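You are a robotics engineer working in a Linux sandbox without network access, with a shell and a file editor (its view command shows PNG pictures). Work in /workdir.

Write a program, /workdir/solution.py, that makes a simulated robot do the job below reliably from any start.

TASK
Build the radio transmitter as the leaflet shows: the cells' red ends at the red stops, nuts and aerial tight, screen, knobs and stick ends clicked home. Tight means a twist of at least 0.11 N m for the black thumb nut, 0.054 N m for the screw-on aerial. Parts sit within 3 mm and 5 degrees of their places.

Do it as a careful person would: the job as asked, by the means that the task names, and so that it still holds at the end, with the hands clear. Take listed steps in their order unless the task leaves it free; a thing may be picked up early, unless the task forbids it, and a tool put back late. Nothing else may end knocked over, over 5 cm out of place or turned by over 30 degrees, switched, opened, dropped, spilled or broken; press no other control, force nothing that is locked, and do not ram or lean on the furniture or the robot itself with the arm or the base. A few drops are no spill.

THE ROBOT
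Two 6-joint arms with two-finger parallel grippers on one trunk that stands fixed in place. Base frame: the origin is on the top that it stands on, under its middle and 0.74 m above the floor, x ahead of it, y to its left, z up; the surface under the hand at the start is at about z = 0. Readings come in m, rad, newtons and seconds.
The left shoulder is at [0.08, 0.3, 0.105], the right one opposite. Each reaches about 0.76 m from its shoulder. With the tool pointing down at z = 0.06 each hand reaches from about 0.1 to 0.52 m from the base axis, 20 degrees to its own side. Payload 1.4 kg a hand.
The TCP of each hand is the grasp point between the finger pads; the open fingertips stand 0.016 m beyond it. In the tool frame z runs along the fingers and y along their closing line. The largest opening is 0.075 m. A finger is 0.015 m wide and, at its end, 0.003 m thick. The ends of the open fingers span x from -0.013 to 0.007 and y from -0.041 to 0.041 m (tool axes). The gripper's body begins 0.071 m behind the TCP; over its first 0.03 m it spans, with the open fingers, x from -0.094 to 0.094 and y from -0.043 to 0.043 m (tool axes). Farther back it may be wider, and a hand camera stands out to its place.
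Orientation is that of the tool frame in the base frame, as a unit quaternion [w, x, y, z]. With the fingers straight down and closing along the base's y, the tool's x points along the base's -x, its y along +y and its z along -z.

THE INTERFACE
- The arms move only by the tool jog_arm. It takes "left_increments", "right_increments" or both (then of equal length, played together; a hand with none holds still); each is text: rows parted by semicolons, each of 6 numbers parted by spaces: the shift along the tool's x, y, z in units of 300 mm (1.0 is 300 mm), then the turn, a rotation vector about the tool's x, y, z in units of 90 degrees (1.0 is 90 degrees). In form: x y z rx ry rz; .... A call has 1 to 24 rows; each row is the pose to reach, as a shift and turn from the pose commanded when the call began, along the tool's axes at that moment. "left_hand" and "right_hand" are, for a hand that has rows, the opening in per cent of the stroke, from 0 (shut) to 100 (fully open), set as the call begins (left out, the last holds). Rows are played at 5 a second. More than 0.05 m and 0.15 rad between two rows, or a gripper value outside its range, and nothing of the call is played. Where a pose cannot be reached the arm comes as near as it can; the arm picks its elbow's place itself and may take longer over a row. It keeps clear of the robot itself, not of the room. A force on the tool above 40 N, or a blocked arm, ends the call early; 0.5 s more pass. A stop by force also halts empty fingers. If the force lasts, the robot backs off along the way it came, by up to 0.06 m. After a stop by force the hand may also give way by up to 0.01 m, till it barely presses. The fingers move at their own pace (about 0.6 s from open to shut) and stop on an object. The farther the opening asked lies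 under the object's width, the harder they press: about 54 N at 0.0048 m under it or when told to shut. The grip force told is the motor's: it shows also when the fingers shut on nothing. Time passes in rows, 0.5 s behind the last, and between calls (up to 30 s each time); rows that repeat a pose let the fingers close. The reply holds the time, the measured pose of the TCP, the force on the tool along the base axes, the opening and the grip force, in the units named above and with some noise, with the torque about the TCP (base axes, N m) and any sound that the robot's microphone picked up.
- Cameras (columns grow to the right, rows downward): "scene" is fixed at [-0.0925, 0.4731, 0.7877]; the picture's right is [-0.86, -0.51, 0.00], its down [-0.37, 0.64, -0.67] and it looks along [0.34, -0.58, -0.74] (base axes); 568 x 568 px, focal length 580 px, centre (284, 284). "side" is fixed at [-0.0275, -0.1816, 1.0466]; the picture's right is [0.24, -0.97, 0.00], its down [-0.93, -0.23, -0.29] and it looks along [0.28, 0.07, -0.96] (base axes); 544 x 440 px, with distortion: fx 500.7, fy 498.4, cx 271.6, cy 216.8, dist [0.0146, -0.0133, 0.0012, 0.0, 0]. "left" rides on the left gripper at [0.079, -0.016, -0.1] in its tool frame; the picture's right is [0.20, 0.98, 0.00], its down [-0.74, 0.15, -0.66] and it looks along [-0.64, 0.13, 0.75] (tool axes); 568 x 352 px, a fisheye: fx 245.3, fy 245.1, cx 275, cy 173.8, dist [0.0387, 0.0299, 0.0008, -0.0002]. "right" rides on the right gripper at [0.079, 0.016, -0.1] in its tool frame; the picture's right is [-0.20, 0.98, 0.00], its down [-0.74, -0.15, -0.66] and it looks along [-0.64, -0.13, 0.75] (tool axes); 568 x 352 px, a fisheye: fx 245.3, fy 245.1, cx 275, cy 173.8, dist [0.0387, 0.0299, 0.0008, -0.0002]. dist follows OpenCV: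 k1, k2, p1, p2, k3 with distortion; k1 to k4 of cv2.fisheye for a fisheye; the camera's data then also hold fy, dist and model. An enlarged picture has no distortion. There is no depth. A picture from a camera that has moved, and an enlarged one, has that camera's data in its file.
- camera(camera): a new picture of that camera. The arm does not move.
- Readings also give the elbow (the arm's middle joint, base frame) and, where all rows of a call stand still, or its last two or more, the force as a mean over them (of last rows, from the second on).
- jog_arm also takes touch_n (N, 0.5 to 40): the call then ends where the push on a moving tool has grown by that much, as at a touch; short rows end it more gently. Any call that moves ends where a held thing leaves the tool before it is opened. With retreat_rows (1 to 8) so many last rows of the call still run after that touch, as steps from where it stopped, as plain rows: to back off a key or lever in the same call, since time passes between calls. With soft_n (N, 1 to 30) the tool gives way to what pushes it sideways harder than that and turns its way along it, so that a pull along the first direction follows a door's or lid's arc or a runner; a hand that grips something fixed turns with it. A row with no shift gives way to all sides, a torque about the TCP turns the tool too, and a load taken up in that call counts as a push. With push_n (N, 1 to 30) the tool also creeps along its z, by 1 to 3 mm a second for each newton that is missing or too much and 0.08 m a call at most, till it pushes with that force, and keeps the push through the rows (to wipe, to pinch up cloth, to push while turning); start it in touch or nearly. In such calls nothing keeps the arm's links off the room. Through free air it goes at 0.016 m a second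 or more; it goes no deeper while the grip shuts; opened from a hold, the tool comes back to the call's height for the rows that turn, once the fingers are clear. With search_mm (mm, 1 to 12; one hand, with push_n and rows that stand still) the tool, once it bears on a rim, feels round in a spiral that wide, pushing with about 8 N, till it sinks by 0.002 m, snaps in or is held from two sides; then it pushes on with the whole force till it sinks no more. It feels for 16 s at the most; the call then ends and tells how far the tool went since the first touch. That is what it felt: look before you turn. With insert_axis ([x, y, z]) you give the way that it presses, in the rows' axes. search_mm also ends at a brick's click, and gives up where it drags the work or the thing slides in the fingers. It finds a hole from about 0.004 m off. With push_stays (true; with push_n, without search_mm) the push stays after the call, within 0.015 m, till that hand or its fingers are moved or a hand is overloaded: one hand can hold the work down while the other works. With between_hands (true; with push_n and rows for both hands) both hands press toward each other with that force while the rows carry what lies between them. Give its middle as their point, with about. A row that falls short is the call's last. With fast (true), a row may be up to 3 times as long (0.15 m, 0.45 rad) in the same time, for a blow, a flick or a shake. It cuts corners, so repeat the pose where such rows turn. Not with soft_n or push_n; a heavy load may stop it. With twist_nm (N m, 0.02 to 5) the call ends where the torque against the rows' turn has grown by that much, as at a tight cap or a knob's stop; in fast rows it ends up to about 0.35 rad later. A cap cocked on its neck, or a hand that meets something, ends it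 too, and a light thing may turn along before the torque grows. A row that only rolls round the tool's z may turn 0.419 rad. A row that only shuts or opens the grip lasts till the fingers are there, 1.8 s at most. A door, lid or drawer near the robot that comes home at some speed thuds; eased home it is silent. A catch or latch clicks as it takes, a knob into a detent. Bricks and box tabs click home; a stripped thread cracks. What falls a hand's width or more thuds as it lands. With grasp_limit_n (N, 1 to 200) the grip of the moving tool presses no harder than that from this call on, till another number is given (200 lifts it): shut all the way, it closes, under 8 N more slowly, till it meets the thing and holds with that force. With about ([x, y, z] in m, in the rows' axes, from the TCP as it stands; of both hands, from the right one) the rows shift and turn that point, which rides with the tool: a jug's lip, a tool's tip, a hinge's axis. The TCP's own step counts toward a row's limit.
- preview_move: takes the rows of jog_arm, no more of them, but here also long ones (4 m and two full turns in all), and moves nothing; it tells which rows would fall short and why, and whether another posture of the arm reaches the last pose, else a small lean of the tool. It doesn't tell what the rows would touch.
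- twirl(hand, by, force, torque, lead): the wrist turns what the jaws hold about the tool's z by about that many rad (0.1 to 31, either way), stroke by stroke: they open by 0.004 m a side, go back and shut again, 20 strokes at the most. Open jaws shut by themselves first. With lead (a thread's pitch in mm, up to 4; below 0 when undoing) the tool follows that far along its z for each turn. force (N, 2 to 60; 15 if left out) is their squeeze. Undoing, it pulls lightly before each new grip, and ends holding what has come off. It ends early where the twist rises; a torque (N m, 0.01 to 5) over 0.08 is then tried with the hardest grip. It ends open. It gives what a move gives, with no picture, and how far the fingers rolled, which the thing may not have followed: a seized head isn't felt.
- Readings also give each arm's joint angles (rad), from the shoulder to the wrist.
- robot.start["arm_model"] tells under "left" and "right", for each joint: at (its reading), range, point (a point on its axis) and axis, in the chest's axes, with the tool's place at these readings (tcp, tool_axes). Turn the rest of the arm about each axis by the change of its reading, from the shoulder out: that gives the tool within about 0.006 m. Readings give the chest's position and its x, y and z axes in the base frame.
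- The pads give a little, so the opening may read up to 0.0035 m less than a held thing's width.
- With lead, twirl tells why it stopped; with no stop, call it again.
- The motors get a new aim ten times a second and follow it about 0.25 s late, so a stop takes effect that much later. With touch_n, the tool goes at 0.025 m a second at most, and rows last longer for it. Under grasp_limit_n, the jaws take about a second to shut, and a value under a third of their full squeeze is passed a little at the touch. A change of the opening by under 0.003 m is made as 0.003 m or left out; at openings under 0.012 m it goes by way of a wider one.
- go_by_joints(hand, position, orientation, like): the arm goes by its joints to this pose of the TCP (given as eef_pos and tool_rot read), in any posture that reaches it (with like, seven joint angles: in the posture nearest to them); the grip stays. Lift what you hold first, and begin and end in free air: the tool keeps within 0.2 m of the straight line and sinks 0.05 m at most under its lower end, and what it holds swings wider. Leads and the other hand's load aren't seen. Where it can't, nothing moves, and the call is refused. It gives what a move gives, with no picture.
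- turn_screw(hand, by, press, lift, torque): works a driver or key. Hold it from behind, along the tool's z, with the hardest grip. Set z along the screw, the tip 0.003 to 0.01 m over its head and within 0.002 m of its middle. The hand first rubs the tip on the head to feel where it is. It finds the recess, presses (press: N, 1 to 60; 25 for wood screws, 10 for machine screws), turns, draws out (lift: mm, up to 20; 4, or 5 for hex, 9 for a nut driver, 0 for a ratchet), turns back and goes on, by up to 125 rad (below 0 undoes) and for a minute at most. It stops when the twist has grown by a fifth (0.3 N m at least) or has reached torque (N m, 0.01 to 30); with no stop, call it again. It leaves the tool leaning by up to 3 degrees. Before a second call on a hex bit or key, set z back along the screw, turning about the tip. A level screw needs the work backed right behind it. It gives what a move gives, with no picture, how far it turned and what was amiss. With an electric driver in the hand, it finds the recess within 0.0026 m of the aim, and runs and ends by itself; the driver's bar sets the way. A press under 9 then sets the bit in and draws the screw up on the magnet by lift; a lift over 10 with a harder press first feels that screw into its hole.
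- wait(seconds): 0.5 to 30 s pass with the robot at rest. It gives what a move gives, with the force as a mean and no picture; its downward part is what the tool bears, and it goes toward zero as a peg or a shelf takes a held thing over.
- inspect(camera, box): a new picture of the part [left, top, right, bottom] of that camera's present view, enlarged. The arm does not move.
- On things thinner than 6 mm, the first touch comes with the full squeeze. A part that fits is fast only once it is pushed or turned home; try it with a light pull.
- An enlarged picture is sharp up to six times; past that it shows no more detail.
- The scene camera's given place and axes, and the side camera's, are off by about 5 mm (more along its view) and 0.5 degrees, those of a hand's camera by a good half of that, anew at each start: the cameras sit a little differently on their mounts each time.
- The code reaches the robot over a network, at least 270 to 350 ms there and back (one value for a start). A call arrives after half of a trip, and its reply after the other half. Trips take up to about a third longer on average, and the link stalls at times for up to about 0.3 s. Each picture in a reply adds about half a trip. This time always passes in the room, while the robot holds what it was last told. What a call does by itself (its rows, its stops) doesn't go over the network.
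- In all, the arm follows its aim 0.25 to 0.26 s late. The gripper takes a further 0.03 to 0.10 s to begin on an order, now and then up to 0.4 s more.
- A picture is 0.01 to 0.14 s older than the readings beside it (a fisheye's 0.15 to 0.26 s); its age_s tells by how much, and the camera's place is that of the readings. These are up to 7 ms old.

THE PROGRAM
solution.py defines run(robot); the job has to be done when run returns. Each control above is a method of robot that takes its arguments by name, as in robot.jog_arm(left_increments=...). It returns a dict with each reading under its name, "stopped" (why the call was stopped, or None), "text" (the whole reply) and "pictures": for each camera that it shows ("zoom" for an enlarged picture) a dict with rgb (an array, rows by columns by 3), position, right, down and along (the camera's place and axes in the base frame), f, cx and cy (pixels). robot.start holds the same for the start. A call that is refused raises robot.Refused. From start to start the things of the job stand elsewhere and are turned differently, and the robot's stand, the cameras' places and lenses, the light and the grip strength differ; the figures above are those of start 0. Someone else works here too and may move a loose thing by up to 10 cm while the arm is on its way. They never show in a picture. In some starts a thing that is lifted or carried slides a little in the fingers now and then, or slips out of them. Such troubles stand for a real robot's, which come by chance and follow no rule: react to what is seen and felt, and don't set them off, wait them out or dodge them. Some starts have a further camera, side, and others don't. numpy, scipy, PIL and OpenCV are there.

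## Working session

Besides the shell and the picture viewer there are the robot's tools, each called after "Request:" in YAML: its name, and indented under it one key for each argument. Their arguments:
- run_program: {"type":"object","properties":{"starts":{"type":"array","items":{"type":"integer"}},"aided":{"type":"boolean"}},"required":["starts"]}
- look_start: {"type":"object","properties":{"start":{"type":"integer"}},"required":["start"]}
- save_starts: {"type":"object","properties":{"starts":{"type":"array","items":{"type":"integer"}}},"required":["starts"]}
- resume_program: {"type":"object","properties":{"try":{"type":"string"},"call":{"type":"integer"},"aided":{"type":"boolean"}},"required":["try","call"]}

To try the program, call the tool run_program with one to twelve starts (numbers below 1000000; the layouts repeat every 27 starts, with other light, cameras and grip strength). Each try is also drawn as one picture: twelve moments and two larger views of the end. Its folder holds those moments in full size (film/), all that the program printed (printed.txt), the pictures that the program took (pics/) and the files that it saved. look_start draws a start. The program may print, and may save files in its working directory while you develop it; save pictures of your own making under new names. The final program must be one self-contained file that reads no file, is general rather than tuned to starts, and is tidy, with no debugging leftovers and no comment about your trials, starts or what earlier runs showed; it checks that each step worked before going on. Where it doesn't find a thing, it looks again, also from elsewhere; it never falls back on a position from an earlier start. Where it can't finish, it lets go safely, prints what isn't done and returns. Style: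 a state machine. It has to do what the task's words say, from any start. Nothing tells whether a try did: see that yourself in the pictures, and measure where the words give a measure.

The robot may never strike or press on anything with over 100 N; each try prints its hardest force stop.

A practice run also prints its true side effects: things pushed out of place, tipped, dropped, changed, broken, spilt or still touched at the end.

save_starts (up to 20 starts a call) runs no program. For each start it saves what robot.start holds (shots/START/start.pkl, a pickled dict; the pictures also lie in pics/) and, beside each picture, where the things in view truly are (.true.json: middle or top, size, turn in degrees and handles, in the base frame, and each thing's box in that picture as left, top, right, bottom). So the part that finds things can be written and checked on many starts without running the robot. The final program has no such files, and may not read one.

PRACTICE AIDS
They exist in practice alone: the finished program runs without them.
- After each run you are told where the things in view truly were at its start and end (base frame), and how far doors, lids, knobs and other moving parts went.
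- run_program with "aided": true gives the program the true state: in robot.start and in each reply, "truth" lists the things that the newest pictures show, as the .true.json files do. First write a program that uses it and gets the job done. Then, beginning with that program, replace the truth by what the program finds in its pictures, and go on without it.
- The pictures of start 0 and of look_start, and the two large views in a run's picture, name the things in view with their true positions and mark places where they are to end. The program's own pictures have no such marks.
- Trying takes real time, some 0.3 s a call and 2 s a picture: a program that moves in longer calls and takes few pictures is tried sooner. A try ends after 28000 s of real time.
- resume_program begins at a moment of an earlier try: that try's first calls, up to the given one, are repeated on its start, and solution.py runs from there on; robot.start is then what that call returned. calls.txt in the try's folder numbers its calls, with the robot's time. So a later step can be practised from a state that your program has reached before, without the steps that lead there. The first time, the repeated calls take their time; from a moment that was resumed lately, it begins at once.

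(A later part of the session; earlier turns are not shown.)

```bash
cd /workdir; cat src/h_plan.py src/i_look.py
```

```text
# ---------------------------------------------------------------- choosing grips, places and ways

LIFT = 0.045


class Stance:
    """A hand at a part: the grip, the part's pose as it is held, the opening round it, and how awkward it all is."""

    def __init__(self, hand, grip, part, opening, cost):
        self.hand, self.grip, self.part, self.opening, self.cost = hand, grip, part, opening, cost
        self.tool = part @ grip.pose


class Planner:
    """Answers questions of reach and room for one state of the table; barred lists stances that have failed."""

    def __init__(self, hands, relief, barred=()):
        self.hands, self.relief, self.barred = hands, relief, barred

    @staticmethod
    def bones(frames):
        """Points along the arm from the middle of the upper arm to the wrist."""
        shoulder, elbow, wrist, neck = (frames[link, :, :3, 3] for link in (1, 2, 3, 4))
        bend = elbow + frames[2, :, :3, 0] * FOREARM[0] + frames[2, :, :3, 2] * 0.06
        return np.stack([(shoulder + elbow) / 2, elbow, bend, (2 * bend + wrist) / 3, (bend + 2 * wrist) / 3, wrist, neck], 1)

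    @staticmethod
    def own_room(frames, body):
        """How far the points of the hand are from the middle of the arm's own upper arm."""
        shoulder, upper = frames[1, :, None, :3, 3], frames[1, :, None, :3, 2]
        along = np.clip(((body - shoulder) * upper).sum(2, keepdims=True), 0, UPPER_ARM)
        return norm(body - shoulder - along * upper).min(1)

    def arm_room(self, frames):
        return self.relief.over(self.relief.wide, self.bones(frames)) - 0.045

    def elbow_room(self, frames, body):
        """How far the points of the hand keep outside the zone round the robot that its controller may forbid."""
        feet = [np.hypot(norm(body[..., :2] - hand.foot[:2]), np.maximum(body[..., 2] - 0.09, 0)).min(1) for hand in self.hands]
        return np.minimum(self.own_room(frames, body) - 0.048, np.min(feet, 0) - 0.066)

    def opening_at(self, hand, tool, grip):
        """The opening that leaves the hand most room at that pose, and a cost for how little that is."""
        relief, width, best = self.relief, grip.width, (None, np.inf)
        frames = hand.arm.links(hand.arm.joints(tool))
        for spare in (10 * MM, 7 * MM) if grip.rough else (14 * MM, 8 * MM, 4 * MM):
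            opening = min(width + spare, STROKE)
            body = carry(tool, HAND_BODY.at(opening))
            ends = carry(tool, np.vstack([FINGER_ENDS.at(between) for between in (width, (width + opening) / 2, opening + MM)]))
            if relief.over(relief.exact, ends) > 0.2 * MM and relief.over(relief.fine, body) > 2 * MM and self.arm_room(frames)[0] > 0:
                elbow_room = self.elbow_room(frames, np.vstack([body[::3], ends[::40]])[None])[0]
                headroom = relief.over(relief.coarse, body)
                cost = (25 * (14 * MM - spare) + 0.4 * (relief.over(relief.fine, ends) < 0.2 * MM)
                        + 0.6 * (headroom < 5 * MM) + 70 * max(0.015 - elbow_room, 0))
                if elbow_room > -0.015 and headroom > -0.04:
                    best = min(best, (opening, cost), key=lambda pair: pair[1])
            if best[1] < 0.2:
                break
        return best

    def is_barred(self, hand, tool):
        return any(stance.hand is hand and norm(gap(stance.tool, tool) * [1, 1, 1, 0.04, 0.04, 0.04]) < 6 * MM for stance in self.barred)

    def stances(self, kind, grips, pose, lift, most_lean=52 * DEG, least_room=0.06):
        """For each hand and grip, the best stance at a part from which it can be lifted that far."""
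        found, parts = {}, kind.spins(pose)
        tools = parts[None] @ np.array([grip.pose for grip in grips])[:, None]
        leans = np.arccos(np.clip(-tools[..., 2, 2], -1, 1))
        raised = tools.copy()
        raised[..., 2, 3] += lift
        for hand in self.hands:
            joints = hand.arm.joints(np.stack([tools, raised]).reshape(-1, 4, 4)).reshape((2,) + leans.shape + (6,))
            room = joint_room(joints).min(0)
            costs = 0.3 * leans + 0.06 * np.abs(joints[0, ..., 5]) + 4 * np.maximum(0.3 - room, 0)
            costs[(room < least_room) | (leans > most_lean) | (np.abs(tools[..., 2, 1]) > 0.3)] = np.inf
            for number, grip in enumerate(grips):
                best = None
                for spin in np.argsort(costs[number]):
                    cost = costs[number, spin] + grip.cost
                    if cost >= (best.cost if best else np.inf):
                        break
                    opening, tightness = self.opening_at(hand, tools[number, spin], grip)
                    if cost + tightness < (best.cost if best else np.inf) and not self.is_barred(hand, tools[number, spin]):
                        best = Stance(hand, grip, parts[spin], opening, cost + tightness)
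                if best:
                    found[hand, grip] = best
        return found

    def free_spots(self, radius, count):
        """Well-spread points within easy reach that have that much bare table round them."""
        bare = cv2.distanceTransform((self.relief.coarse[::2, ::2] < 2 * MM).astype(np.uint8), cv2.DIST_L2, 5) * 4 * MM
        points = np.stack(np.indices(bare.shape), 2) * 4 * MM + Relief.CORNER
        reach = np.array([norm(points - hand.foot[:2]) for hand in self.hands])
        merit = (np.minimum(bare, radius + 0.05) - 0.3 * np.maximum(np.abs(reach - 0.29).min(0) - 0.05, 0)
                 - 0.2 * np.maximum(reach.max(0) - 0.38, 0))
        merit[(bare < radius) | (points[..., 0] < 0.1) | (reach.min(0) > 0.46)] = -np.inf
        spots = []
        while len(spots) < count and merit.max() > -np.inf:
            spots.append(points[np.unravel_index(merit.argmax(), merit.shape)])
            merit[norm(points - spots[-1]) < 0.06] = -np.inf
        return spots

    def transfer(self, thing, goals):
        """The stances to take and to leave a part with, on the easiest way to one of the goal stances."""
        kind, pose = thing.kind, thing.rested
        here = self.stances(kind, kind.grips, pose, LIFT)
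        ways = {key: (stance.cost, stance) for key, stance in goals.items()}

        def easiest():
            return min(((here[key].cost + ways[key][0], here[key], ways[key][1]) for key in here if key in ways),
                       key=lambda way: way[0], default=(np.inf, None, None))

        if easiest()[0] > 1.8 and goals:
            grips = kind.grips
            if abs(pose[2, 2]) < 0.7 and kind.rough_grips and min([9] + [stance.cost for stance in here.values()]) > 1.2:
                here.update(self.stances(kind, kind.rough_grips, pose, LIFT))
                grips = grips + list({grip: None for _, grip in here if grip.rough})
            stops = self.stops(thing, grips)
            for stop in stops * 4:
                onward = [stance.cost + ways[key][0] for key, stance in stop.items() if key in ways and not stance.grip.rough]
                for key, stance in stop.items() if onward else ():
                    cost = min(onward) + stance.cost + 1
                    if cost < ways.get(key, (np.inf,))[0]:
                        ways[key] = cost, stance
        return easiest()[1:]

    def stops(self, thing, grips):
        """The stances at places on the table where the part could be set down on its way."""
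        kind = thing.kind
        rests = [rest for rest in kind.stances if rest is kind.stances[0] or thing.pose[2, 2] < 0.7 and abs(rest[2, 2]) < 0.7]
        stops = []
        for spot in self.free_spots(kind.size / 2 + 8 * MM, 9):
            for rest in rests:
                lying = abs(rest[2, 2]) < 0.7
                for yaw in np.arange(0, 360 if lying else 360 / (kind.turns or 8), 45) * DEG:
                    stops.append(self.stances(kind, grips if lying else kind.grips, frame(rot_z(yaw), [*spot, 0]) @ rest, LIFT,
                                              least_room=0.16))
        return stops

    def leeway(self, hand, path, opening, margin):
        """How much room the arm and its load have to spare at rows of joint angles; below zero it isn't enough."""
        frames = hand.arm.links(path)
        points = [HAND_BODY.at(opening)[::2], HAND_ROUGH.at(opening)]
        if hand.load:
            points.append(carry(hand.in_hand, hand.load.shape.points[::12]))
        points = np.vstack(points) @ frames[6, :, :3, :3].transpose(0, 2, 1) + frames[6, :, None, :3, 3]
        other = hand.body.other(hand)
        theirs = np.vstack([self.bones(other.arm.links(other.joints))[0], carry(other.pose, HAND_BODY.at(other.opening)[::16]),
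                            carry(other.pose, HAND_ROUGH.at(other.opening)[::16])])
        apart = cKDTree(theirs).query(np.concatenate([points[:, ::8], self.bones(frames)], 1), distance_upper_bound=0.1)[0].min(1)
        return np.min([self.relief.over(self.relief.coarse, points) - margin, self.arm_room(frames),
                       self.elbow_room(frames, points[:, ::3]) + 0.018 - 2 * min(margin, 0.01), apart - 0.06, 0.2 * (joint_room(path) - 0.02)], 0)

    def turning(self, hand, part, grip, opening):
        """The postures of the longest clear stroke that turns a part clockwise about its axis, through the present one."""
        angles = np.arange(-30, 31) * 0.14
        path = hand.arm.joints(np.array([part @ frame(rot_z(-angle)) @ grip.pose for angle in angles]), hand.play)
        frames = hand.arm.links(path)
        body = HAND_BODY.at(opening) @ frames[6, :, :3, :3].transpose(0, 2, 1) + frames[6, :, None, :3, 3]
        room = np.min([self.relief.over(self.relief.fine, body), self.arm_room(frames), self.elbow_room(frames, body[:, ::3]) - 5 * MM], 0)
        clear = (room >= min(room[30], 0)) & (joint_room(path) > 0.035) & (np.abs(path[:, 5] - path[30, 5] - angles) < 1.5)
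        before, after = (np.logical_and.accumulate(side).sum() for side in (clear[29::-1], clear[31:]))
        return path[30 - before:31 + after]

    def raised(self, hand, pose, opening, margin):
        """The joint angles on the way straight up from a pose till the hand is clear, or as clear as it gets."""
        path = hand.arm.joints(np.array([shifted(pose, height * UP) for height in np.arange(0, 0.13, 0.01)]))
        path = path[:max(np.logical_and.accumulate(joint_room(path) > 0.03).sum(), 1)]
        return list(path[:np.minimum(self.leeway(hand, path, opening, margin), 0).argmax() + 1])

    def passable(self, hand, path, opening, margin):
        """Whether a path is clear, once it has left a tight place in which it may begin."""
        leeway = np.minimum(self.leeway(hand, path, opening, margin), 0)
        return leeway[-1] == 0 and (leeway >= np.maximum.accumulate(leeway) - 2 * MM).all()

    def route(self, hand, pose, opening):
        """Waypoints from where the hand is to a pose: up, across by the joints, and down."""
        for margin in (0.02, 0.01, 4 * MM):
            up, down = self.raised(hand, hand.pose, opening, margin), self.raised(hand, pose, opening, margin)[::-1]
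            start, end = up[-1], down[0]
            for via in self.detours(start, end) if self.passable(hand, end[None], opening, margin) else ():
                corners = [start] + via + [end]
                path = np.vstack([np.linspace(a, b, int(np.abs(b - a).sum() / 0.06) + 2) for a, b in zip(corners, corners[1:])])
                if all(self.passable(hand, part, opening, margin) for part in (np.vstack([path[::5], end]), path)):
                    return up[2:-1:2] + up[1:][-1:] + via + down[:-1:2] + down[-1:]
        return None

    @staticmethod
    def detours(start, end):
        yield []
        for lift in (0.15, 0.3, 0.5):
            yield [(start + end) / 2 - [0, lift, 0, 0, 0, 0]]
            yield [joints - [0, lift, 0, 0, 0, 0] for joints in (start, end)]
        for folded in ([0.1, 1.5, 1.2, 0], [-0.1, 1.7, 1.3, 0], [0.3, 1.1, 1.3, 0], [-0.4, 2.0, 1.0, 0]):
            for roll in ((start[5], end[5]), (start[5], start[5]), (end[5], end[5]), (0, 0)):
                yield [np.r_[joints[0], folded, turn] for joints, turn in zip((start, end), roll)]
        chance = np.random.default_rng(0)
        for _ in range(40):
            yield [(start + end) / 2 + chance.normal(0, [0.3, 0.3, 0.3, 0.3, 0.4, 0.7]) - [0, 0.25, 0, 0, 0, 0]]


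# ---------------------------------------------------------------- measuring things with the hands' cameras

FINGER_RIMS = Shape([finger_outline(-1), finger_outline(1), block(-44, 0, -82, -68, 76, 90, "dark", lines=False)], 0.4)
FIRM = 0.42


def looking_postures():
    """Joint angles, spread by chance, that hold the tool over the table and pointing more or less down."""
    joints = np.random.default_rng(0).uniform([-1.9, -0.55, 0.6, -0.3, -0.9, -1.95], [1.9, 1.1, 2.6, 1.43, 0.9, 1.95], (120000, 6))
    tools = np.vstack([chain(rows)[6] for rows in np.split(joints, 12)])
    return joints[(tools[:, 2, 2] < -0.35) & (np.abs(tools[:, 2, 3] - 0.09) < 0.12)]


POSTURES = looking_postures()
POSTURE_TOOLS, POSTURE_ARMS = chain(POSTURES)[6], chain(POSTURES)[1, :, :3] @ [0, 0, 0.08, 1]


def spread_of(shifts, turns, axes=None):
    """The covariance of a pose from spreads in mm and degrees along the axes of a pose."""
    turn = np.eye(6) if axes is None else both_axes(axes)
    return turn @ np.diag(np.r_[np.array(shifts) * MM, np.array(turns) * DEG] ** 2) @ turn.T


def about(covariance, lever):
    """The covariance of a pose, taken at a point that lies a lever from its origin."""
    move = np.eye(6)
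    move[:3, 3:] = np.cross(lever, np.eye(3))
    return move @ covariance @ move.T


def resting_spread(kind, pose, shift, swing):
    """The covariance of a thing that rests on the table, or on the tray if it is a cell."""
    height, tilt = (3, 8) if kind is CELL else (0.3, 0.15) if abs(pose[2, 2]) > 0.9 else (0.7, 2.5)
    return spread_of([shift / MM, shift / MM, height], [tilt, tilt, swing / DEG])


def trim_camera(hand):
    """Finds where the camera sits on the hand from the open fingers, and tells whether they showed well."""
    picture = hand.picture(carry(hand.pose, FINGER_RIMS.points[FINGER_RIMS.points[:, 2] > -0.012] * [1, 1.3, 1]))
    tones_of(picture)
    picture.pose = hand.arm.mount
    start, _ = slide(picture, FINGER_RIMS, np.eye(4), 40)
    fit = Fit(picture, FINGER_RIMS, start, spread_of([3, 3, 3], [0.3, 0.3, 0.4]), reaches=(8, 6, 4, 2, 2))
    if fit.score > 0.7:
        hand.arm.mount = inverse(fit.pose) @ hand.arm.mount
    return fit.score > 0.7


def swung(pose, point, angle):
    """The pose turned about the upright through a point of its own."""
    pivot = carry(pose, point)
    return frame(rot_z(angle), pivot) @ shifted(pose, -pivot)


def by_grooves(picture, pose):
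    """The pose of a lying stick end, turned end for end if its grooves show on the half that should be smooth."""
    angles = heading(carry(inverse(pose), picture.pose[:3, 3])) + np.linspace(-0.9, 0.9, 25)
    arcs = np.array([np.c_[6.4 * np.cos(angles), 6.4 * np.sin(angles), 0 * angles + z] for z in (3, 5, 7, 14, 16, 18)]) * MM
    tones = picture.sample(picture.tones, picture.project(carry(pose, arcs))).mean(2)
    smooth, grooved = np.abs(np.diff(tones, 2)).reshape(2, -1).mean(1)
    return pose if grooved > smooth else swung(pose, STICK_END.shape.middle, np.pi)


def matches(picture, shape, poses, covariance, screens, keep=2):
    """The fits of a shape from the most promising of the poses, where it is expected to be about at the first."""
    eye = picture.pose[:3, 3]
    reach = 3 * picture.focal[0] / norm(carry(poses[0], shape.middle) - eye) * np.linalg.eigvalsh(covariance[:3, :3])[-1] ** 0.5
    starts = []
    for pose in poses:
        start, worth = slide(picture, shape, pose, int(np.clip(reach, 6, 110)), screens)
        middle, moved = carry(pose, shape.middle), carry(start, shape.middle)
        if covariance[2, 2] < 0.3 * covariance[0, 0] and moved[2] < eye[2] - 0.3 * norm(moved - eye):
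            start = shifted(start, (moved - eye) * (middle[2] - moved[2]) / (moved[2] - eye[2]))
        starts.append((worth, start))
    starts = [start for _, start in sorted(starts, key=lambda pair: -pair[0])[:keep]]
    fits = [Fit(picture, shape, start, covariance, screens, (12, 8, 5, 3, 2) if reach > 30 else (6, 4, 2)) for start in starts]
    return fits + [Fit(picture, shape, poses[0], covariance, screens, (8, 5, 3, 2))] if reach < 30 else fits


def match(*arguments):
    return max(matches(*arguments), key=lambda fit: fit.score)


class Sight:
    """Measures the things on the table and in the hands, and keeps the arms calibrated by what it sees."""

    def __init__(self, body, things):
        self.body, self.things = body, things
        self.calibration = Calibration([hand.arm for hand in body.hands])

    def screens(self, picture, thing):
        """What may hide a part of the thing."""
        others = [other for other in self.things if other.pose is not thing.pose and norm(other.middle - thing.middle) < 0.2]
        hand = picture.hand
        held = [(hand.load.shape.solids, picture.tool @ hand.in_hand)] if hand.load else []
        return picture.fingers + held + [(other.shape.solids, other.pose) for other in others]

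    def sway(self, hand, joints, point):
        """The covariance that the doubt about the place of a hand's camera, or of a fixed one, adds to a pose at that point."""
        return 4 * self.calibration.doubt_at(hand.arm, joints, point) if hand else spread_of([8] * 3, [0.5] * 3)

    def locate(self, picture, thing):
        """Moves the thing to where the picture shows it, and gives the fit; None if it doesn't show."""
        kind, upright = thing.kind, abs(thing.pose[2, 2]) > 0.7
        swing = min(thing.doubt / (0.6 * kind.size), 0.35)
        covariance = resting_spread(kind, thing.pose, thing.doubt, swing) + self.sway(picture.hand, picture.joints, thing.pose[:3, 3])
        step = 5 * MM / kind.size
        yaws = sorted(np.arange(-int(2 * swing / step), int(2 * swing / step) + 1) * step, key=abs)
        poses = [swung(thing.pose, thing.shape.middle, yaw) for yaw in (yaws if kind.turns or not upright else [0])]
        screens = self.screens(picture, thing)
        fit = match(picture, thing.shape, poses, covariance, screens)
        if kind is STICK_END and not upright:
            fit = Fit(picture, thing.shape, by_grooves(picture, fit.pose), covariance, screens, (6, 4, 2, 2))
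        if fit.score < FIRM or kind in (BACK, FACE) and (fit.score < 0.5 or fit.count < 60):
            return None
        on_table = thing.pose[2, 3] < 9 * MM and abs(fit.pose[2, 3]) < 8 * MM + 3 * covariance[2, 2] ** 0.5
        thing.pose, thing.doubt = fit.pose, 1.5 * MM
        if kind in (BACK, FACE) and on_table and fit.score > 0.6:
            self.learn(picture, thing, fit)
        return fit

    def refine(self, picture, thing, shifts, turns):
        """The fit of a part that sits in the work with little play, given in mm and degrees."""
        return Fit(picture, thing.shape, thing.pose, spread_of(shifts, turns), self.screens(picture, thing), (8, 5, 3, 2))

    def learn(self, picture, thing, fit):
        if thing.spot is None:
            thing.spot = self.calibration.new_spot(fit.pose)
        ray = unit(fit.pose[:3, 3] - picture.pose[:3, 3])
        covariance = np.linalg.inv(fit.weight + 1e-3 * np.eye(6)) / 2 + spread_of([0.2] * 3, [0.06] * 3)
        covariance[:3, :3] += np.outer(ray, ray) * (0.2 * MM) ** 2
        axes, seen = both_axes(picture.pose), inverse(picture.pose) @ fit.pose
        self.calibration.add(picture.hand.arm, picture.joints, picture.play, thing.spot, seen, axes.T @ covariance @ axes)
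        self.calibration.solve(4)
        self.renew(picture)
        thing.pose = picture.pose @ seen

    @staticmethod
    def renew(picture):
        """Gives a picture the pose that the present calibration tells."""
        arm = picture.hand.arm
        tool = arm.links(picture.joints, picture.play)[6, 0]
        picture.fingers = [(solids, tool @ inverse(picture.tool) @ place) for solids, place in picture.fingers]
        picture.tool, picture.pose = tool, tool @ arm.camera()

    def weigh_load(self, picture, slack=1.0):
        """Measures how the load sits between the fingers, and tells whether it is still there."""
        hand, tool = picture.hand, picture.tool
        expected, shape = tool @ hand.anchor, hand.load.shape
        lever = expected[:3, 3] - carry(tool, [0, 0, 12 * MM])
        snug = about(spread_of([0.8 * slack, 0.3, 0.5 * slack], [0.7, 1.5 * slack, 0.7], tool), lever)
        loose = about(spread_of([2.5, 0.3, 4], [1, 12, 1], tool), lever)
        fit = Fit(picture, shape, expected, snug, picture.fingers, (6, 4, 2, 2))
        miss = gap(fit.pose, expected)
        if fit.score < 0.6 or miss @ np.linalg.solve(snug, miss) > 16:
            pivot = tool @ frame(None, [0, 0, 12 * MM])
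            poses = [pivot @ frame(rot_y(swing * DEG)) @ inverse(pivot) @ expected for swing in (0, -6, 6, -13, 13, -22, 22)]
            best = match(picture, shape, poses, loose, picture.fingers, 4)
            if best.score > max(fit.score + 0.05, FIRM):
                fit, hand.anchor = best, inverse(tool) @ best.pose
        if fit.score < 0.8 * FIRM:
            return False
        hand.in_hand = inverse(tool) @ fit.pose
        return True

    def views(self, hand, planner, point, span, distance, margin=0.02):
        """Clear postures in which the hand's camera shows the span round a point from about that distance, and their costs."""
        cameras = POSTURE_TOOLS @ hand.arm.camera()
        eyes = cameras[:, :3, 3] + hand.foot
        costs = 4 * np.abs(np.log(norm(eyes - point) / distance)) + 3 * np.abs(unit(eyes - point)[:, 2] - 0.93)
        near = np.flatnonzero(costs < 2)
        targets = point + np.vstack([circle(0, 0, 0, 2 * span / MM, 10), circle(0, 0, 0, span / MM, 6), np.zeros((3, 3))])
        rays = targets - eyes[near, None]
        hand.lens.pose = hand.eye
        free = np.ones(hand.lens.size[::-1], np.uint8)
        for solids, place in hand.fingers():
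            blot(hand.lens, free, solids, place, 3, 0)
        free[int(0.8 * len(free)):] = 0
        hand.lens.pose = np.eye(4)
        pixels = hand.lens.project(rays @ cameras[near, :3, :3])
        u, v = np.moveaxis(np.clip(pixels, 0, hand.lens.size - 1).astype(int), 2, 0)
        shown = hand.lens.holds(pixels, 8) & (free[v, u] > 0)
        for bone in (hand.foot * [1, 1, 0.4], hand.foot, POSTURE_ARMS[near] + hand.foot):
            shown &= norm(np.cross(unit(rays), (bone - eyes[near])[:, None])) > 0.055
        costs = costs[near] + 5 * (1 - shown.mean(1)) + 0.1 * np.abs(POSTURES[near] - hand.joints).sum(1)
        best = np.argsort(costs)[:120]
        best = best[planner.leeway(hand, POSTURES[near[best]], hand.opening, margin) >= 0] if len(best) else best
        return POSTURES[near[best]], costs[best]

    def gain(self, hand, joints, point):
        """How much a sighting of the point from there would tell about the arm."""
        doubt = self.calibration.doubt_at(hand.arm, joints, point)
        return np.linalg.slogdet(np.eye(6) + np.linalg.solve(spread_of([0.4] * 3, [0.12] * 3), doubt))[1]
```

```bash
cd /workdir; cat src/c_parts.py src/j_find.py
```

```text
# ---------------------------------------------------------------- the gripper (tool frame)

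DOWN = np.diag([-1.0, 1.0, -1.0])
FINGERTIP = 16 * MM
STROKE = 75 * MM
FINGER_LEVELS, FINGER_BACK, FINGER_FRONT, FINGER_THICKNESS = np.array([
    [-63, -91, 9.0, 23.0], [-51, -91, 8.4, 22.0], [-48, -70, 8.2, 21.0], [-41, -55, 7.8, 18.0], [-30, -42, 7.4, 13.8],
    [-15, -29.7, 6.9, 8.0], [16, -5.75, 5.85, 2.8]]).T


def finger_ring(z, side):
    back, front, thickness = (np.interp(z, FINGER_LEVELS, row) for row in (FINGER_BACK, FINGER_FRONT, FINGER_THICKNESS))
    return oblong((back + front) / 2, side * thickness / 2, z, front - back, thickness)


def finger_outline(side):
    """The rim of an open finger as the hand's camera sees it."""
    rim = np.array([[-29.74, 0, -15], [-5.74, 0, 16], [5.85, 0, 16], [5.85, 2.82, 16], [6.8, 7.07, -12.12], [7.73, 17.64, -40]])
    return Line((rim * MM + [0, STROKE / 2, 0]) * [1, side, 1])


class Cloud:
    """Points on the gripper; those on the fingers move with the opening."""

    def __init__(self, levels, pitch, fixed=()):
        fingers = [np.vstack([strewn(finger_ring(z, side), pitch) for z in levels]) for side in (-1, 1)]
        self.points = np.vstack(fingers + list(fixed))
        self.sides = np.zeros_like(self.points)
        self.sides[:2 * len(fingers[0]), 1] = np.repeat([-0.5, 0.5], len(fingers[0]))

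    def at(self, opening):
        return self.points + self.sides * opening


FINGER_SOLIDS = {side: [Solid([finger_ring(low, side), finger_ring(high, side)], "dark")
                        for low, high in zip(FINGER_LEVELS, FINGER_LEVELS[1:])] for side in (-1, 1)}
FINGER_ENDS = Cloud(np.arange(16, -31, -2), 2.5)
HAND_BODY = Cloud([-30, -36, -42, -48, -51, -63], 9, [
    strewn(oblong(-44, 0, -68, 78, 90), 9), strewn(oblong(-52, 0, -112, 88, 58), 9), circle(-44, 0, -140, 60),
    strewn(oblong(30, 0, -112, 95, 36), 9), strewn(oblong(87, 0, -93, 1, 56), 9), strewn(oblong(100, 0, -108, 1, 56), 9)])
HAND_ROUGH = Cloud([16, 6, -4, -15, -24], 9, [])


# ---------------------------------------------------------------- the parts (z up from their feet)

def casing(top, length, width, colour):
    return Solid([oblong(0, 0, 0, length, width), oblong(0, 0, top - 0.6, length, width),
                  oblong(0, 0, top, length - 1.2, width - 1.2)], colour)


def back_shell():
    pieces = [block(0, 0, 0, 3, 170, 140, "dark", 14, lines=False), Mark(oblong(0, 0, 0, 170, 140, 14)),
              Mark(oblong(0, 0, 17, 170, 140, 14)), Mark(oblong(0, 0, 17, 164, 134, 11))]
    outer, inner = oblong(0, 0, 0, 170, 140, 14), oblong(0, 0, 0, 164, 134, 11)
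    for first in range(0, len(outer)):
        second = (first + 1) % len(outer)
        ring = np.array([outer[first], outer[second], inner[second], inner[first]])
        pieces.append(Solid([ring, ring + 17 * MM * UP], "dark", lines=False))
    pieces += fence(0, 52, 3, 14, 41.2, 29.2, 2.2, "dark")
    for side, pin in ((-1, -40), (1, 34)):
        pieces += fence(side * 42, 14, 3, 12, 49.2, 49.2, 2.2, "dark") + fence(side * 60, 52, 3, 15, 23.2, 23.2, 2.2, "dark")
        pieces += [rod(side * 74.5, -3, "dark", (3, 10), (17, 10)), rod(side * 74.5, -3, "dark", (17, 5), (48.5, 5), (52, 2.9)),
                   rod(pin, -28, "dark", (3, 12.6), (12.5, 12.6)), rod(pin, -28, "dark", (12.5, 4.1), (17, 4.1), (19.3, 2.4))]
        for end in (-1, 1):
            x = side * 35.5 + end * 22
            pieces += [block(x, -55.3, 3, 9.7, 8, 18.8, "dark"), block(x, -66, 3, 19, 8, 2.6, "dark"),
                       block(x, -44.6, 3, 19, 8, 2.6, "dark"),
                       block(side * 35.5 + end * 34.3, -55.3, 3, 22.7, 2.5, 14, "red" if end > 0 else "silver")]
    return [piece.moved(frame(None, MM * UP)) for piece in pieces] + [block(0, 0, 0, 1, 150, 120, "dark", lines=False)]


def face_shell():
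    pieces = [block(0, 0, 0, 22.8, 170, 140, "white", 14), block(0, 6, 22.8, 37.6, 12.1, 19.7, "white"),
              Mark(circle(0, 50.8, 22.8, 11.3), "dark"), Mark(oblong(0, -28, 22.8, 49.3, 18.1, 2.9), "dark")]
    for side in (-1, 1):
        pieces += [Mark(oblong(side * 42, 14, 22.8, 38.1, 38.1, 2.8), "dark"), Mark(circle(side * 60, 51.8, 22.8, 10.9), "dark"),
                   Mark(circle(side * 74.5, -3, 22.8, 5.8), "dark"), Mark(circle(side * 54, -28, 22.8, 11.1), "dark")]
    return pieces


def board():
    pieces = [block(0, 0, 0, 2, 134, 26, "green", 2.2), block(41.9, 0, 2, 7.6, 7, 22, "white"),
              Mark(circle(-40, 0, 2, 5.56)), Mark(circle(34, 0, 2, 5.56)), Mark(oblong(0, 0, 2, 30, 11), "dark", lines=False)]
    for x in (-54, 54):
        pieces += [block(x, 0, 2, 10.3, 12.7, 12.7, "silver"), rod(x, 0, "dark", (10.3, 8.1), (26.2, 8.1)),
                   rod(x, 0, "silver", (26.2, 5.85), (36.4, 5.85), (38, 3.75))]
    return pieces + fence(0, 0, 2, 10, 31.1, 12.15, 2, "dark")


def screen():
    return [Solid([oblong(0, 0, 10, 55.8, 22.4), oblong(0, 0, 19.2, 55.8, 22.4), oblong(0, 0, 20, 54.2, 20.8)], "dark"),
            block(-25.1, 0, 0, 10, 4.8, 20.2, "dark"), block(25.1, 0, 0, 10, 4.8, 20.2, "dark"),
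            block(0, 11.7, 12, 20, 40, 2.5, "orange"), Mark(oblong(0, -1.2, 20, 50, 15.2), "white")] + [
        Mark(oblong(x, -7.2 + height / 2, 20, 6, height), "dark")
        for x, height in ((-15.9, 5.7), (-5.5, 11.7), (5.0, 8.5), (15.5, 11.7))]


def cell():
    return [rod(0, 0, "green", (-32.25, 18), (22.1, 18)), rod(0, 0, "red", (22.1, 18), (32.25, 18)),
            Mark(circle(0, 0, 32.25, 7.5), "silver"), Mark(circle(0, 0, -32.25, 13.7), "silver")]


def toggle():
    return [casing(27.1, 16, 16, "green"), rod(0, 0, "silver", (27.1, 8), (36.4, 8)), rod(0, 0, "silver", (36.4, 3.5), (41, 3.5)),
            rod(0, 0, "dark", (41, 6.55), (49.5, 6.55), (51.5, 3.8))]


def module():
    return [casing(25.2, 34, 22, "orange"), rod(0, 0, "gold", (25.2, 8.9), (35.35, 8.9)),
            rod(0, 0, "gold", (35.35, 6), (42.3, 6), (44.3, 4))]


def gimbal(colour):
    return [casing(28.3, 42, 42, "dark"), block(0, 0, 28.3, 33.25, 35.1, 35.1, colour, 6), Mark(circle(0, 0, 33.25, 26.75)),
            rod(0, 0, "dark", (33.25, 26.75), (36.25, 18.7), (37.25, 8), lines=False), rod(0, 0, "silver", (36.25, 8), (39.8, 8)),
            rod(0, 0, "silver", (39.8, 4), (48.3, 4), (49.5, 2.2))] + [
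        Mark(circle(x, y, 33.5, 2.95, 8)) for x in (-13, 13) for y in (-13, 13)]


def nut():
    return [rod(0, 0, "dark", (0, 13.2), (8.5, 13.2)), rod(0, 0, "dark", (8.5, 21.6), (18, 21.6)),
            Mark(circle(0, 0, 0, 5.6)), Mark(circle(0, 0, 18, 5.6))]


def knob():
    return [rod(0, 0, "yellow", (0, 17.9), (11.4, 17.9)), rod(0, 0, "yellow", (11.4, 16.8), (13.7, 16.8), (14.75, 14.7)),
            Mark(circle(0, 0, 0, 6.6), "dark")]


def stick_end():
    return [rod(0, 0, "silver", (0, 12), (10.45, 12)), rod(0, 0, "silver", (10.45, 13.5), (20.8, 13.5)),
            Mark(circle(0, 0, 0, 5.2), "dark"), Mark(circle(0, 0, 20.8, 1.8, 8))]


def aerial():
    return [rod(0, 0, "gold", (0, 15.6), (9.3, 15.6)), rod(0, 0, "dark", (9.3, 15.2), (18.6, 15.2), (20.1, 12.4)),
            rod(0, 0, "dark", (20.1, 10.7), (51, 10.7), (55.4, 6.4))]


def cell_tray():
    return [block(0, 0, 0, 4, 63, 82, "white")] + [
        block(x, y + dy, 4, 12, 8, 2, "white", lines=False) for x in (-20, 20) for y in (-24, 24) for dy in (-10.3, 10.3)]


class Grip:
    """A way to hold a part: the tool's pose in the part's frame and the width between the pads."""

    def __init__(self, pose, width, lean, cost, rough=False):
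        self.pose, self.width, self.lean, self.cost, self.rough = pose, width, lean, cost, rough


class Kind:
    """A kind of thing. turns is how often it repeats about its z (0: round); sites are where the pads may go.

    A site is a point, the heading of the closing line, the width there, how far the fingertips reach
    past the point, and the leans of the tool from the part's z, all in mm and degrees.
    telltale is the colour that gives it away, the tones in which that shows, and the least and most mm2 of them.
    """

    def __init__(self, name, pieces, turns, telltale, sites=(), stances=((0, 0),), count=1):
        self.name, self.turns, self.telltale, self.count = name, turns, telltale, count
        self.shape = Shape(pieces, np.clip(np.ptp(Shape(pieces, 9).corners, axis=0).max() / (70 * MM), 0.5, 1.5))
        self.size = norm(self.shape.high - self.shape.low)
        self.skin = self.shape.skin(500 if self.size > 0.1 else 260)
        self.stances = [self.resting(rot_y(pitch * DEG) @ rot_z(roll * DEG)) for pitch, roll in stances]
        self.grips = [grip for rank, site in enumerate(sites) for grip in self.grips_at(rank, *site)]
        self.rough_grips = [grip for rest in self.stances if not turns and abs(rest[2, 2]) < 0.7 for grip in self.fetches(rest)]

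    def resting(self, turn):
        """The pose so turned that rests on the table with its middle over the origin."""
        middle = turn @ self.shape.middle
        return frame(turn, [-middle[0], -middle[1], -(self.shape.corners @ turn[2]).min()])

    def spins(self, pose):
        """The poses that the part can't be told from; a lying round part gets its y level."""
        if self.turns:
            angles = np.arange(self.turns) * 2 * np.pi / self.turns
        elif abs(pose[2, 2]) > 0.7:
            angles = np.arange(18) * 20 * DEG
        else:
            angles = math.atan2(pose[2, 1], pose[2, 0]) + np.array([0, np.pi])
        return np.array([pose @ frame(rot_z(angle)) for angle in angles])

    def nearest(self, pose, other):
        """Of the poses that the part can't be told from, the one that is turned most like the other."""
        return max(self.spins(pose), key=lambda spun: np.sum(spun[:3, :3] * other[:3, :3]))

    def grips_at(self, rank, point, closing, width, bite, leans):
        for flip, lean in itertools.product((0,) if self.turns % 2 == 0 else (0, 180), leans):
            turn = rot_z((closing + flip - 90) * DEG) @ DOWN @ rot_y(lean * DEG)
            hand = np.vstack([cloud.at((width + 3) * MM) for cloud in (FINGER_ENDS, HAND_BODY)])
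            for depth in np.arange(bite, -0.1, -0.5):
                pose = frame(turn, np.array(point) * MM) @ frame(None, [0, 0, depth * MM - FINGERTIP])
                tools = [spun @ pose for stance in self.stances for spun in self.spins(stance)]
                lowest = [carry(tool, FINGER_ENDS.at(width * MM))[:, 2].min() for tool in tools if tool[2, 2] < -0.6]
                if lowest and min(lowest) > 1.1 * MM and depth_in(self.shape.solids, carry(pose, hand)) < -0.2 * MM:
                    yield Grip(pose, width * MM, lean, 0.15 * rank)
                    break

    def fetches(self, rest):
        """Rough grips for a round part that lies in a tight place: tilted, by its ends, or askew."""
        across, length = self.grips[-1].width, self.shape.high[2] - self.shape.low[2]
        ways = [(0, tilt, across, 0.5) for tilt in (-15, 15)] + [(90, 0, length, 0.8)]
        ways += [(swing, 0, across + 2 * MM, 1.3) for swing in (-22, 22)]
        ways += [(swing, 0, length + 1.5 * MM, 1.3) for swing in (70, 110) if length < 0.03]
        for (swing, tilt, width, cost), flip, lean in itertools.product(ways, (0, 180), (0, 20, -20, 38, -38, -48)):
            turn = rot_z((swing + flip) * DEG) @ DOWN @ rot_x(tilt * DEG) @ rot_y(lean * DEG)
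            tool = frame(turn, carry(rest, self.shape.middle)) @ frame(None, [0, 0, -12 * MM])
            tool[2, 3] += max(1.1 * MM - carry(tool, FINGER_ENDS.at(width + 6 * MM))[:, 2].min(), 0)
            yield Grip(inverse(rest) @ tool, width, lean, cost, rough=True)


UPRIGHT = (0, 20, -20, 38, -38)
TURNING = (40, 70, -70, 90, -90, 110, -110, 140, -140, 160, -160, 180)
ACROSS = (90, -90, 70, -70, 110, -110, 52, -52, 128, -128)
LYING, ANY_SIDE = ((0, 0), (90, 0), (180, 0)), ((0, 0), (90, 0), (90, 90))
EVERY_WAY = UPRIGHT + TURNING
BACK = Kind("back shell", back_shell(), 1, ("dark", "dark grey light red", 9000, 50000))
FACE = Kind("face shell", face_shell(), 1, ("white", "light grey", 8000, 45000),
            [((0, 6, 30), 0, 12.1, 5.5, UPRIGHT), ((0, 6, 30), 90, 19.7, 5.5, UPRIGHT)])
BOARD = Kind("board", board(), 1, ("green", "green", 500, 5000),
             [((0, 0, 7), 90, 12.15, 4, UPRIGHT), ((0, 0, 7), 0, 31.1, 4, UPRIGHT)])
SCREEN = Kind("screen", screen(), 1, ("orange", "orange yellow", 20, 500),
              [((0, 0, 15), 90, 24.1, 6, UPRIGHT), ((0, 0, 15), 0, 55.8, 6, EVERY_WAY)])
CELL = Kind("cell", cell(), 0, ("green", "green", 250, 2600),
            [((0, 0, z), 90, 18, 3, ACROSS) for z in (0, -6, 6, -13, 13)], ((90, 0),), 2)
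TOGGLE = Kind("toggle", toggle(), 4, ("green", "green", 70, 1200), [((0, 0, 20), 90, 16, 5, EVERY_WAY)], ANY_SIDE[:2], 2)
MODULE = Kind("module", module(), 2, ("orange", "orange red yellow", 350, 2500),
              [((0, 0, 19), 90, 22, 4, EVERY_WAY), ((0, 0, 19), 0, 34, 4, EVERY_WAY)], ANY_SIDE)
RED_GIMBAL = Kind("red gimbal", gimbal("red"), 4, ("red", "red", 150, 1800), [((0, 0, 21), 90, 42, 5, EVERY_WAY)], ANY_SIDE[:2])
BLUE_GIMBAL = Kind("blue gimbal", gimbal("blue"), 4, ("dark", "dark grey light blue", 700, 7000),
                   [((0, 0, 21), 90, 42, 5, EVERY_WAY)], ANY_SIDE[:2])
NUT = Kind("thumb nut", nut(), 0, ("dark", "dark", 130, 1600), [((0, 0, 13.5), 90, 21.8, 5.5, EVERY_WAY)], LYING, 2)
KNOB = Kind("knob", knob(), 0, ("yellow", "yellow orange", 100, 700), [((0, 0, 8), 90, 17.9, 5, EVERY_WAY)], LYING, 2)
STICK_END = Kind("stick end", stick_end(), 0, ("silver", "light grey", 50, 700), [((0, 0, 15.5), 90, 13.5, 5, EVERY_WAY)], LYING, 2)
AERIAL = Kind("aerial", aerial(), 0, ("gold", "orange yellow", 25, 350),
              [((0, 0, 13), 90, 15.3, 5, UPRIGHT), ((0, 0, 27), 90, 10.7, 4, (45,) + TURNING[1:])], ((0, 0), (93, 0)))
TRAY = Kind("cell tray", cell_tray(), 2, ("white", "light", 1500, 9000))
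KINDS = (BACK, FACE, BOARD, RED_GIMBAL, BLUE_GIMBAL, MODULE, CELL, SCREEN, TOGGLE, KNOB, AERIAL, TRAY, NUT, STICK_END)


class Step:
    """A part's seat in the back shell's frame, and how high above it the part first meets its guide.

    on is the step whose part carries that guide, if the shell doesn't; push (N) or twist (N m) makes the part fast;
    short is how far above the seat the fingers have to let it go.
    """

    def __init__(self, kind, place, rise, on=None, push=0, twist=0, short=0, turn=None):
        self.kind, self.seat, self.rise = kind, frame(turn, np.array(place) * MM), rise * MM
        self.on, self.push, self.twist, self.short = on, push, twist, short * MM


BOARD_STEP, MODULE_STEP, FACE_STEP = Step(BOARD, (0, -28, 13.9), 6.5), Step(MODULE, (0, 52, 4.3), 11), Step(FACE, (0, 0, 18.2), 19)
GIMBAL_STEPS = [Step(RED_GIMBAL, (-42, 14, 4.3), 9), Step(BLUE_GIMBAL, (42, 14, 4.3), 9)]
STEPS = [BOARD_STEP, Step(SCREEN, (0, -28, 15.9), 8, BOARD_STEP, push=25),
         *(Step(CELL, (x, -55.3, 19.8), 13, short=4, turn=rot_y(90 * DEG)) for x in (-35.5, 35.5)),
         *(Step(TOGGLE, (x, 52, 4.3), 12) for x in (-60, 60)), MODULE_STEP, *GIMBAL_STEPS, FACE_STEP,
         *(Step(NUT, (x, -3, 41), 12, twist=0.2) for x in (-74.5, 74.5)),
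         *(Step(KNOB, (x, -28, 41.7), 10, BOARD_STEP, push=25) for x in (-54, 54)),
         *(Step(STICK_END, (x, 14, 44), 10, gimbal, push=25) for x, gimbal in zip((-42, 42), GIMBAL_STEPS)),
         Step(AERIAL, (0, 52, 41), 7.5, MODULE_STEP, twist=0.12)]


# ---------------------------------------------------------------- finding things by their colours and edges

TONES = ("robot", "table", "red", "orange", "yellow", "green", "blue", "dark", "grey", "light")
PASSES_FOR = {
    "table": {"table": 1, "dark": 0.3, "grey": 0.4, "blue": 0.3},
    "red": {"red": 1, "orange": 0.3, "light": 0.3, "dark": 0.2},
    "orange": {"orange": 1, "red": 0.6, "yellow": 0.6},
    "yellow": {"yellow": 1, "orange": 0.6},
    "gold": {"yellow": 1, "orange": 1, "dark": 0.4, "grey": 0.4, "light": 0.5},
    "green": {"green": 1, "dark": 0.3, "light": 0.2, "grey": 0.2},
    "blue": {"blue": 1, "table": 0.6, "light": 0.5, "grey": 0.4},
    "dark": {"dark": 1, "grey": 0.7, "light": 0.2, "table": 0.15},
    "silver": {"light": 1, "grey": 1, "dark": 0.6, "table": 0.3},
    "white": {"light": 1, "grey": 0.7, "dark": 0.15, "table": 0.1}}
WORTH = {colour: np.array([0.5] + [tones.get(tone, 0) for tone in TONES[1:]], np.float32) for colour, tones in PASSES_FOR.items()}


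def robot_in(picture):
    """Where the fingers show in a picture, and where any part of the robot may."""
    fingers = np.zeros(picture.rgb.shape[:2], np.uint8)
    for solids, place in picture.fingers:
        blot(picture, fingers, solids, place, 3, 1)
    rays = picture.rays(np.stack(np.meshgrid(*(np.arange(2, size, 4) for size in picture.size)), 2))
    towards = picture.bones - picture.pose[:3, 3]
    arms = (rays @ towards.T > np.sqrt(np.maximum(norm(towards) ** 2 - 0.055 ** 2, 0))).any(2).astype(np.uint8)
    return cv2.erode(fingers, disc(8)) > 0, (fingers | cv2.resize(arms, tuple(picture.size), interpolation=cv2.INTER_NEAREST)) > 0


def tones_of(picture):
    """The number in TONES of each pixel."""
    if hasattr(picture, "labels"):
        return picture.labels
    fingers, robot = robot_in(picture)
    rgb = cv2.GaussianBlur(picture.rgb.astype(np.float32), (0, 0), 1.0) + 2
    if fingers.sum() > 300:
        grey = rgb[fingers].mean(0) / np.float32([1.05, 1.0, 0.96])
        picture.cast[:] = np.clip(grey.mean() / grey, 0.85, 1.18) ** 0.7
    rgb *= picture.cast
    hue, saturation, value = np.moveaxis(cv2.cvtColor(rgb, cv2.COLOR_RGB2HSV), 2, 0)
    soft = cv2.GaussianBlur(picture.tones, (0, 0), 1.0)
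    slope = np.sqrt(sum((cv2.Sobel(soft, cv2.CV_32F, *order, scale=1 / 8) ** 2).mean(2) for order in ((1, 0), (0, 1))))
    warmth = rgb[..., 0] / rgb[..., 2]
    bluish = (warmth < 0.8) & (hue > 180) & (hue < 230)
    smooth = np.where(warmth < 0.88, slope < 0.02, (slope < 0.012) & ((warmth < 1.06) | (value < 70))) & ~robot
    count, patches = cv2.connectedComponents(smooth.astype(np.uint8), connectivity=4)
    blue_patches = np.bincount(patches.ravel(), bluish.ravel(), count) > 0.3 * np.bincount(patches.ravel(), minlength=count)
    table = blue_patches[patches] & smooth | bluish & (warmth < 0.74) & (value > 50)
    around = cv2.blur((value * table).astype(np.float32), (61, 61)) + 0.02 * (np.median(value[table]) if table.any() else 120)
    brightness = value * (cv2.blur(table.astype(np.float32), (61, 61)) + 0.02) / around
    labels = np.select([brightness < 0.72, brightness < 1.15], [TONES.index("dark"), TONES.index("grey")], TONES.index("light"))
    labels[table] = TONES.index("table")
    vivid = (saturation > 0.42) & (saturation * value > 24)
    for tone, low, high in (("red", 335, 361), ("red", 0, 12), ("orange", 12, 38), ("yellow", 38, 68), ("green", 68, 172)):
        labels[vivid & (hue >= low) & (hue < high)] = TONES.index(tone)
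    labels[(saturation > 0.66) & (hue > 203) & (hue < 250) & (brightness > 0.8)] = TONES.index("blue")
    picture.labels = np.where(robot, 0, labels).astype(np.uint8)
    return picture.labels


def blot(picture, image, solids, place, margin, value):
    """Paints over solids in an image of the picture's size, and margin pixels round them."""
    for solid in solids:
        corners = carry(place, solid.corners)
        if (unit(corners - picture.pose[:3, 3]) @ picture.pose[:3, 2]).min() > 0.2:
            hull = cv2.convexHull(np.rint(picture.project(corners)).astype(np.int32))
            cv2.fillConvexPoly(image, hull, value)
            cv2.polylines(image, [hull], True, value, 2 * margin + 1)


def skin_in(picture, kind, pose):
    """The pixels and colours of the skin points of a kind that face the camera, with a ring of table round them."""
    points, normals, colours = kind.skin
    eye = carry(inverse(pose), picture.pose[:3, 3])
    shown = np.flatnonzero((normals * unit(eye - points)).sum(1) > 0.2)
    shown = shown[~hidden(kind.shape.solids, points[shown], eye)]
    hull = cv2.convexHull(picture.project(carry(pose, kind.shape.corners)).astype(np.float32))[:, 0]
    angles = np.arange(24) * np.pi / 12
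    outward = np.c_[np.cos(angles), np.sin(angles)]
    ring = hull[(hull @ outward.T).argmax(0)] + outward * 4 * MM * picture.focal[0] / norm(eye)
    return np.vstack([picture.project(carry(pose, points[shown])), ring]), np.r_[colours[shown], ["table"] * len(ring)]


def likeness(picture, pixels, colours, reach=0):
    """How well the colours at the pixels agree with the expected ones, for each shift up to reach."""
    shifts = np.arange(-reach, reach + 1, max(reach // 7, 1))
    u, v = np.rint(pixels).astype(int).T
    labels = np.pad(tones_of(picture), 1)
    seen = labels[np.clip(v[:, None, None] + shifts[:, None] + 1, 0, len(labels) - 1),
                  np.clip(u[:, None, None] + shifts + 1, 0, labels.shape[1] - 1)]
    total, weights = 0, 0
    for colour in set(colours):
        own = colours == colour
        weight = own.sum() ** 0.5
        total, weights = total + weight * WORTH[colour][seen[own]].mean(0), weights + weight
    return total / weights, shifts


def patches_of(picture, kind, known, chart):
    """The middle pixels of the patches of colour that could belong to a thing of that kind."""
    _, tones, least, most = kind.telltale
    mask = np.isin(tones_of(picture), [TONES.index(tone) for tone in tones.split()]).astype(np.uint8)
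    scale = picture.focal[0] / picture.pose[2, 3] * MM * max(-picture.pose[2, 2], 0.7)
    for thing in known:
        if TRAY not in (kind, thing.kind) or CELL not in (kind, thing.kind):
            blot(picture, mask, thing.shape.solids, thing.pose, int(2 * scale), 0)
        elif kind is TRAY:
            blot(picture, mask, thing.shape.solids, thing.pose, 0, 1)
    mask = cv2.morphologyEx(mask, cv2.MORPH_CLOSE, disc(max(scale * min(least ** 0.5 / 8, 4), 1)))
    mask = opened(mask, scale * min(least ** 0.5 / 6, 20)).astype(np.uint8)
    _, _, boxes, middles = cv2.connectedComponentsWithStats(mask)
    for box, middle in zip(boxes[1:], middles[1:]):
        place = picture.on_level(middle, 0.01)
        area = box[4] * (norm(place - picture.pose[:3, 3]) / picture.focal[0] / MM) ** 2
        if least < area < most and chart.open[chart.cell(place)]:
            yield middle


def rests_of(kind, toppled):
    """The poses over the origin in which a thing of that kind may be met."""
    for rest in kind.stances if toppled or kind in (STICK_END, AERIAL) else kind.stances[:1]:
        period = (kind.turns or 360) if abs(rest[2, 2]) > 0.7 else 1
        for yaw in np.arange(0, 360 / period, np.clip(0.9 / kind.size, 5, 20)):
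            yield frame(rot_z(yaw * DEG), (2 * MM if kind is CELL else 0) * UP) @ rest


def recognise(picture, kind, pixel, known, sway, toppled=False):
    """The best (merit, pose) of a thing of that kind whose telltale colour is at the pixel."""
    place, guesses = picture.on_level(pixel, 0.01) * [1, 1, 0], []
    reach = int((4 * MM + 0.1 * kind.size) * picture.focal[0] / norm(place - picture.pose[:3, 3]))
    for rest in rests_of(kind, toppled):
        pose = shifted(rest, place)
        pixels, colours = skin_in(picture, kind, pose)
        telltale = pixels[colours == kind.telltale[0]]
        if len(telltale):
            move = pixel - telltale.mean(0)
            worth, shifts = likeness(picture, pixels + move, colours, reach)
            move = move + shifts[list(np.unravel_index(worth.argmax(), worth.shape))][::-1]
            middle = carry(pose, kind.shape.middle)
            guesses.append((worth.max(), shifted(pose, picture.on_level(picture.project(middle) + move, middle[2]) - middle)))
    guesses.sort(key=lambda guess: -guess[0])
    poses = [pose for worth, pose in guesses[:8 if kind.size > 0.2 else 18] if worth > max(0.55, guesses[0][0] - 0.12)]
    if not poses:
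        return 0.0, None
    screens = picture.fingers + [(thing.shape.solids, thing.pose) for thing in known if norm(thing.middle - place) < 0.12]
    fits = matches(picture, kind.shape, poses, resting_spread(kind, poses[0], 4 * MM, 6 * DEG) + sway, screens, 4)
    return max(((merit(picture, kind, fit), fit.pose) for fit in fits), key=lambda pair: pair[0])


def merit(picture, kind, fit):
    """How sure it is, from 0 to 1, that a fit has met a thing of that kind."""
    pixels, colours = skin_in(picture, kind, fit.pose)
    u, v = np.clip(np.rint(pixels), 0, picture.size - 1).astype(int).T
    shown = picture.holds(pixels) & (tones_of(picture)[v, u] > 0)
    if shown.sum() < 10:
        return 0.0
    colouring = likeness(picture, pixels[shown], colours[shown])[0].max()
    for colour in ("red", "blue", "green", "yellow"):
        own = shown & (colours == colour)
        if own.sum() >= 8:
            colouring *= min(0.1 + WORTH[colour][tones_of(picture)[v[own], u[own]]].mean() / 0.45, 1)
    return float(fit.score ** 0.6 * colouring ** 0.4 * min(shown.mean() / 0.7, 1) ** 0.5)


def find(pictures, kind, known, chart, sway_of, least, toppled=False):
    """The things of a kind that the pictures show besides the known ones, each with its merit, the surest first."""
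    guesses = []
    for picture in pictures:
        for pixel in patches_of(picture, kind, known, chart):
            place = picture.on_level(pixel, 0.01)
            if not any(worth > 0.8 and norm(carry(pose, kind.shape.middle) - place) < 0.45 * kind.size for worth, pose in guesses):
                guesses.append(recognise(picture, kind, pixel, known, sway_of(picture.hand, picture.joints, place), toppled))
    found = []
    for worth, pose in sorted(guesses, key=lambda guess: -guess[0]):
        if worth > least:
            thing = Thing(kind, pose, 4 * MM)
            if not any(overlap(thing, other) for other in known + [other for _, other in found]):
                found.append((worth, thing))
    return found


def overlap(thing, other):
    """Whether two things are so near that they can't both be there."""
    if TRAY in (thing.kind, other.kind) and thing.kind is not other.kind:
        return False
    if thing.kind is other.kind and norm(thing.middle - other.middle) < 0.012:
        return True
    return depth_in(other.shape.solids, carry(inverse(other.pose) @ thing.pose, thing.kind.skin[0])) > 3 * MM
```

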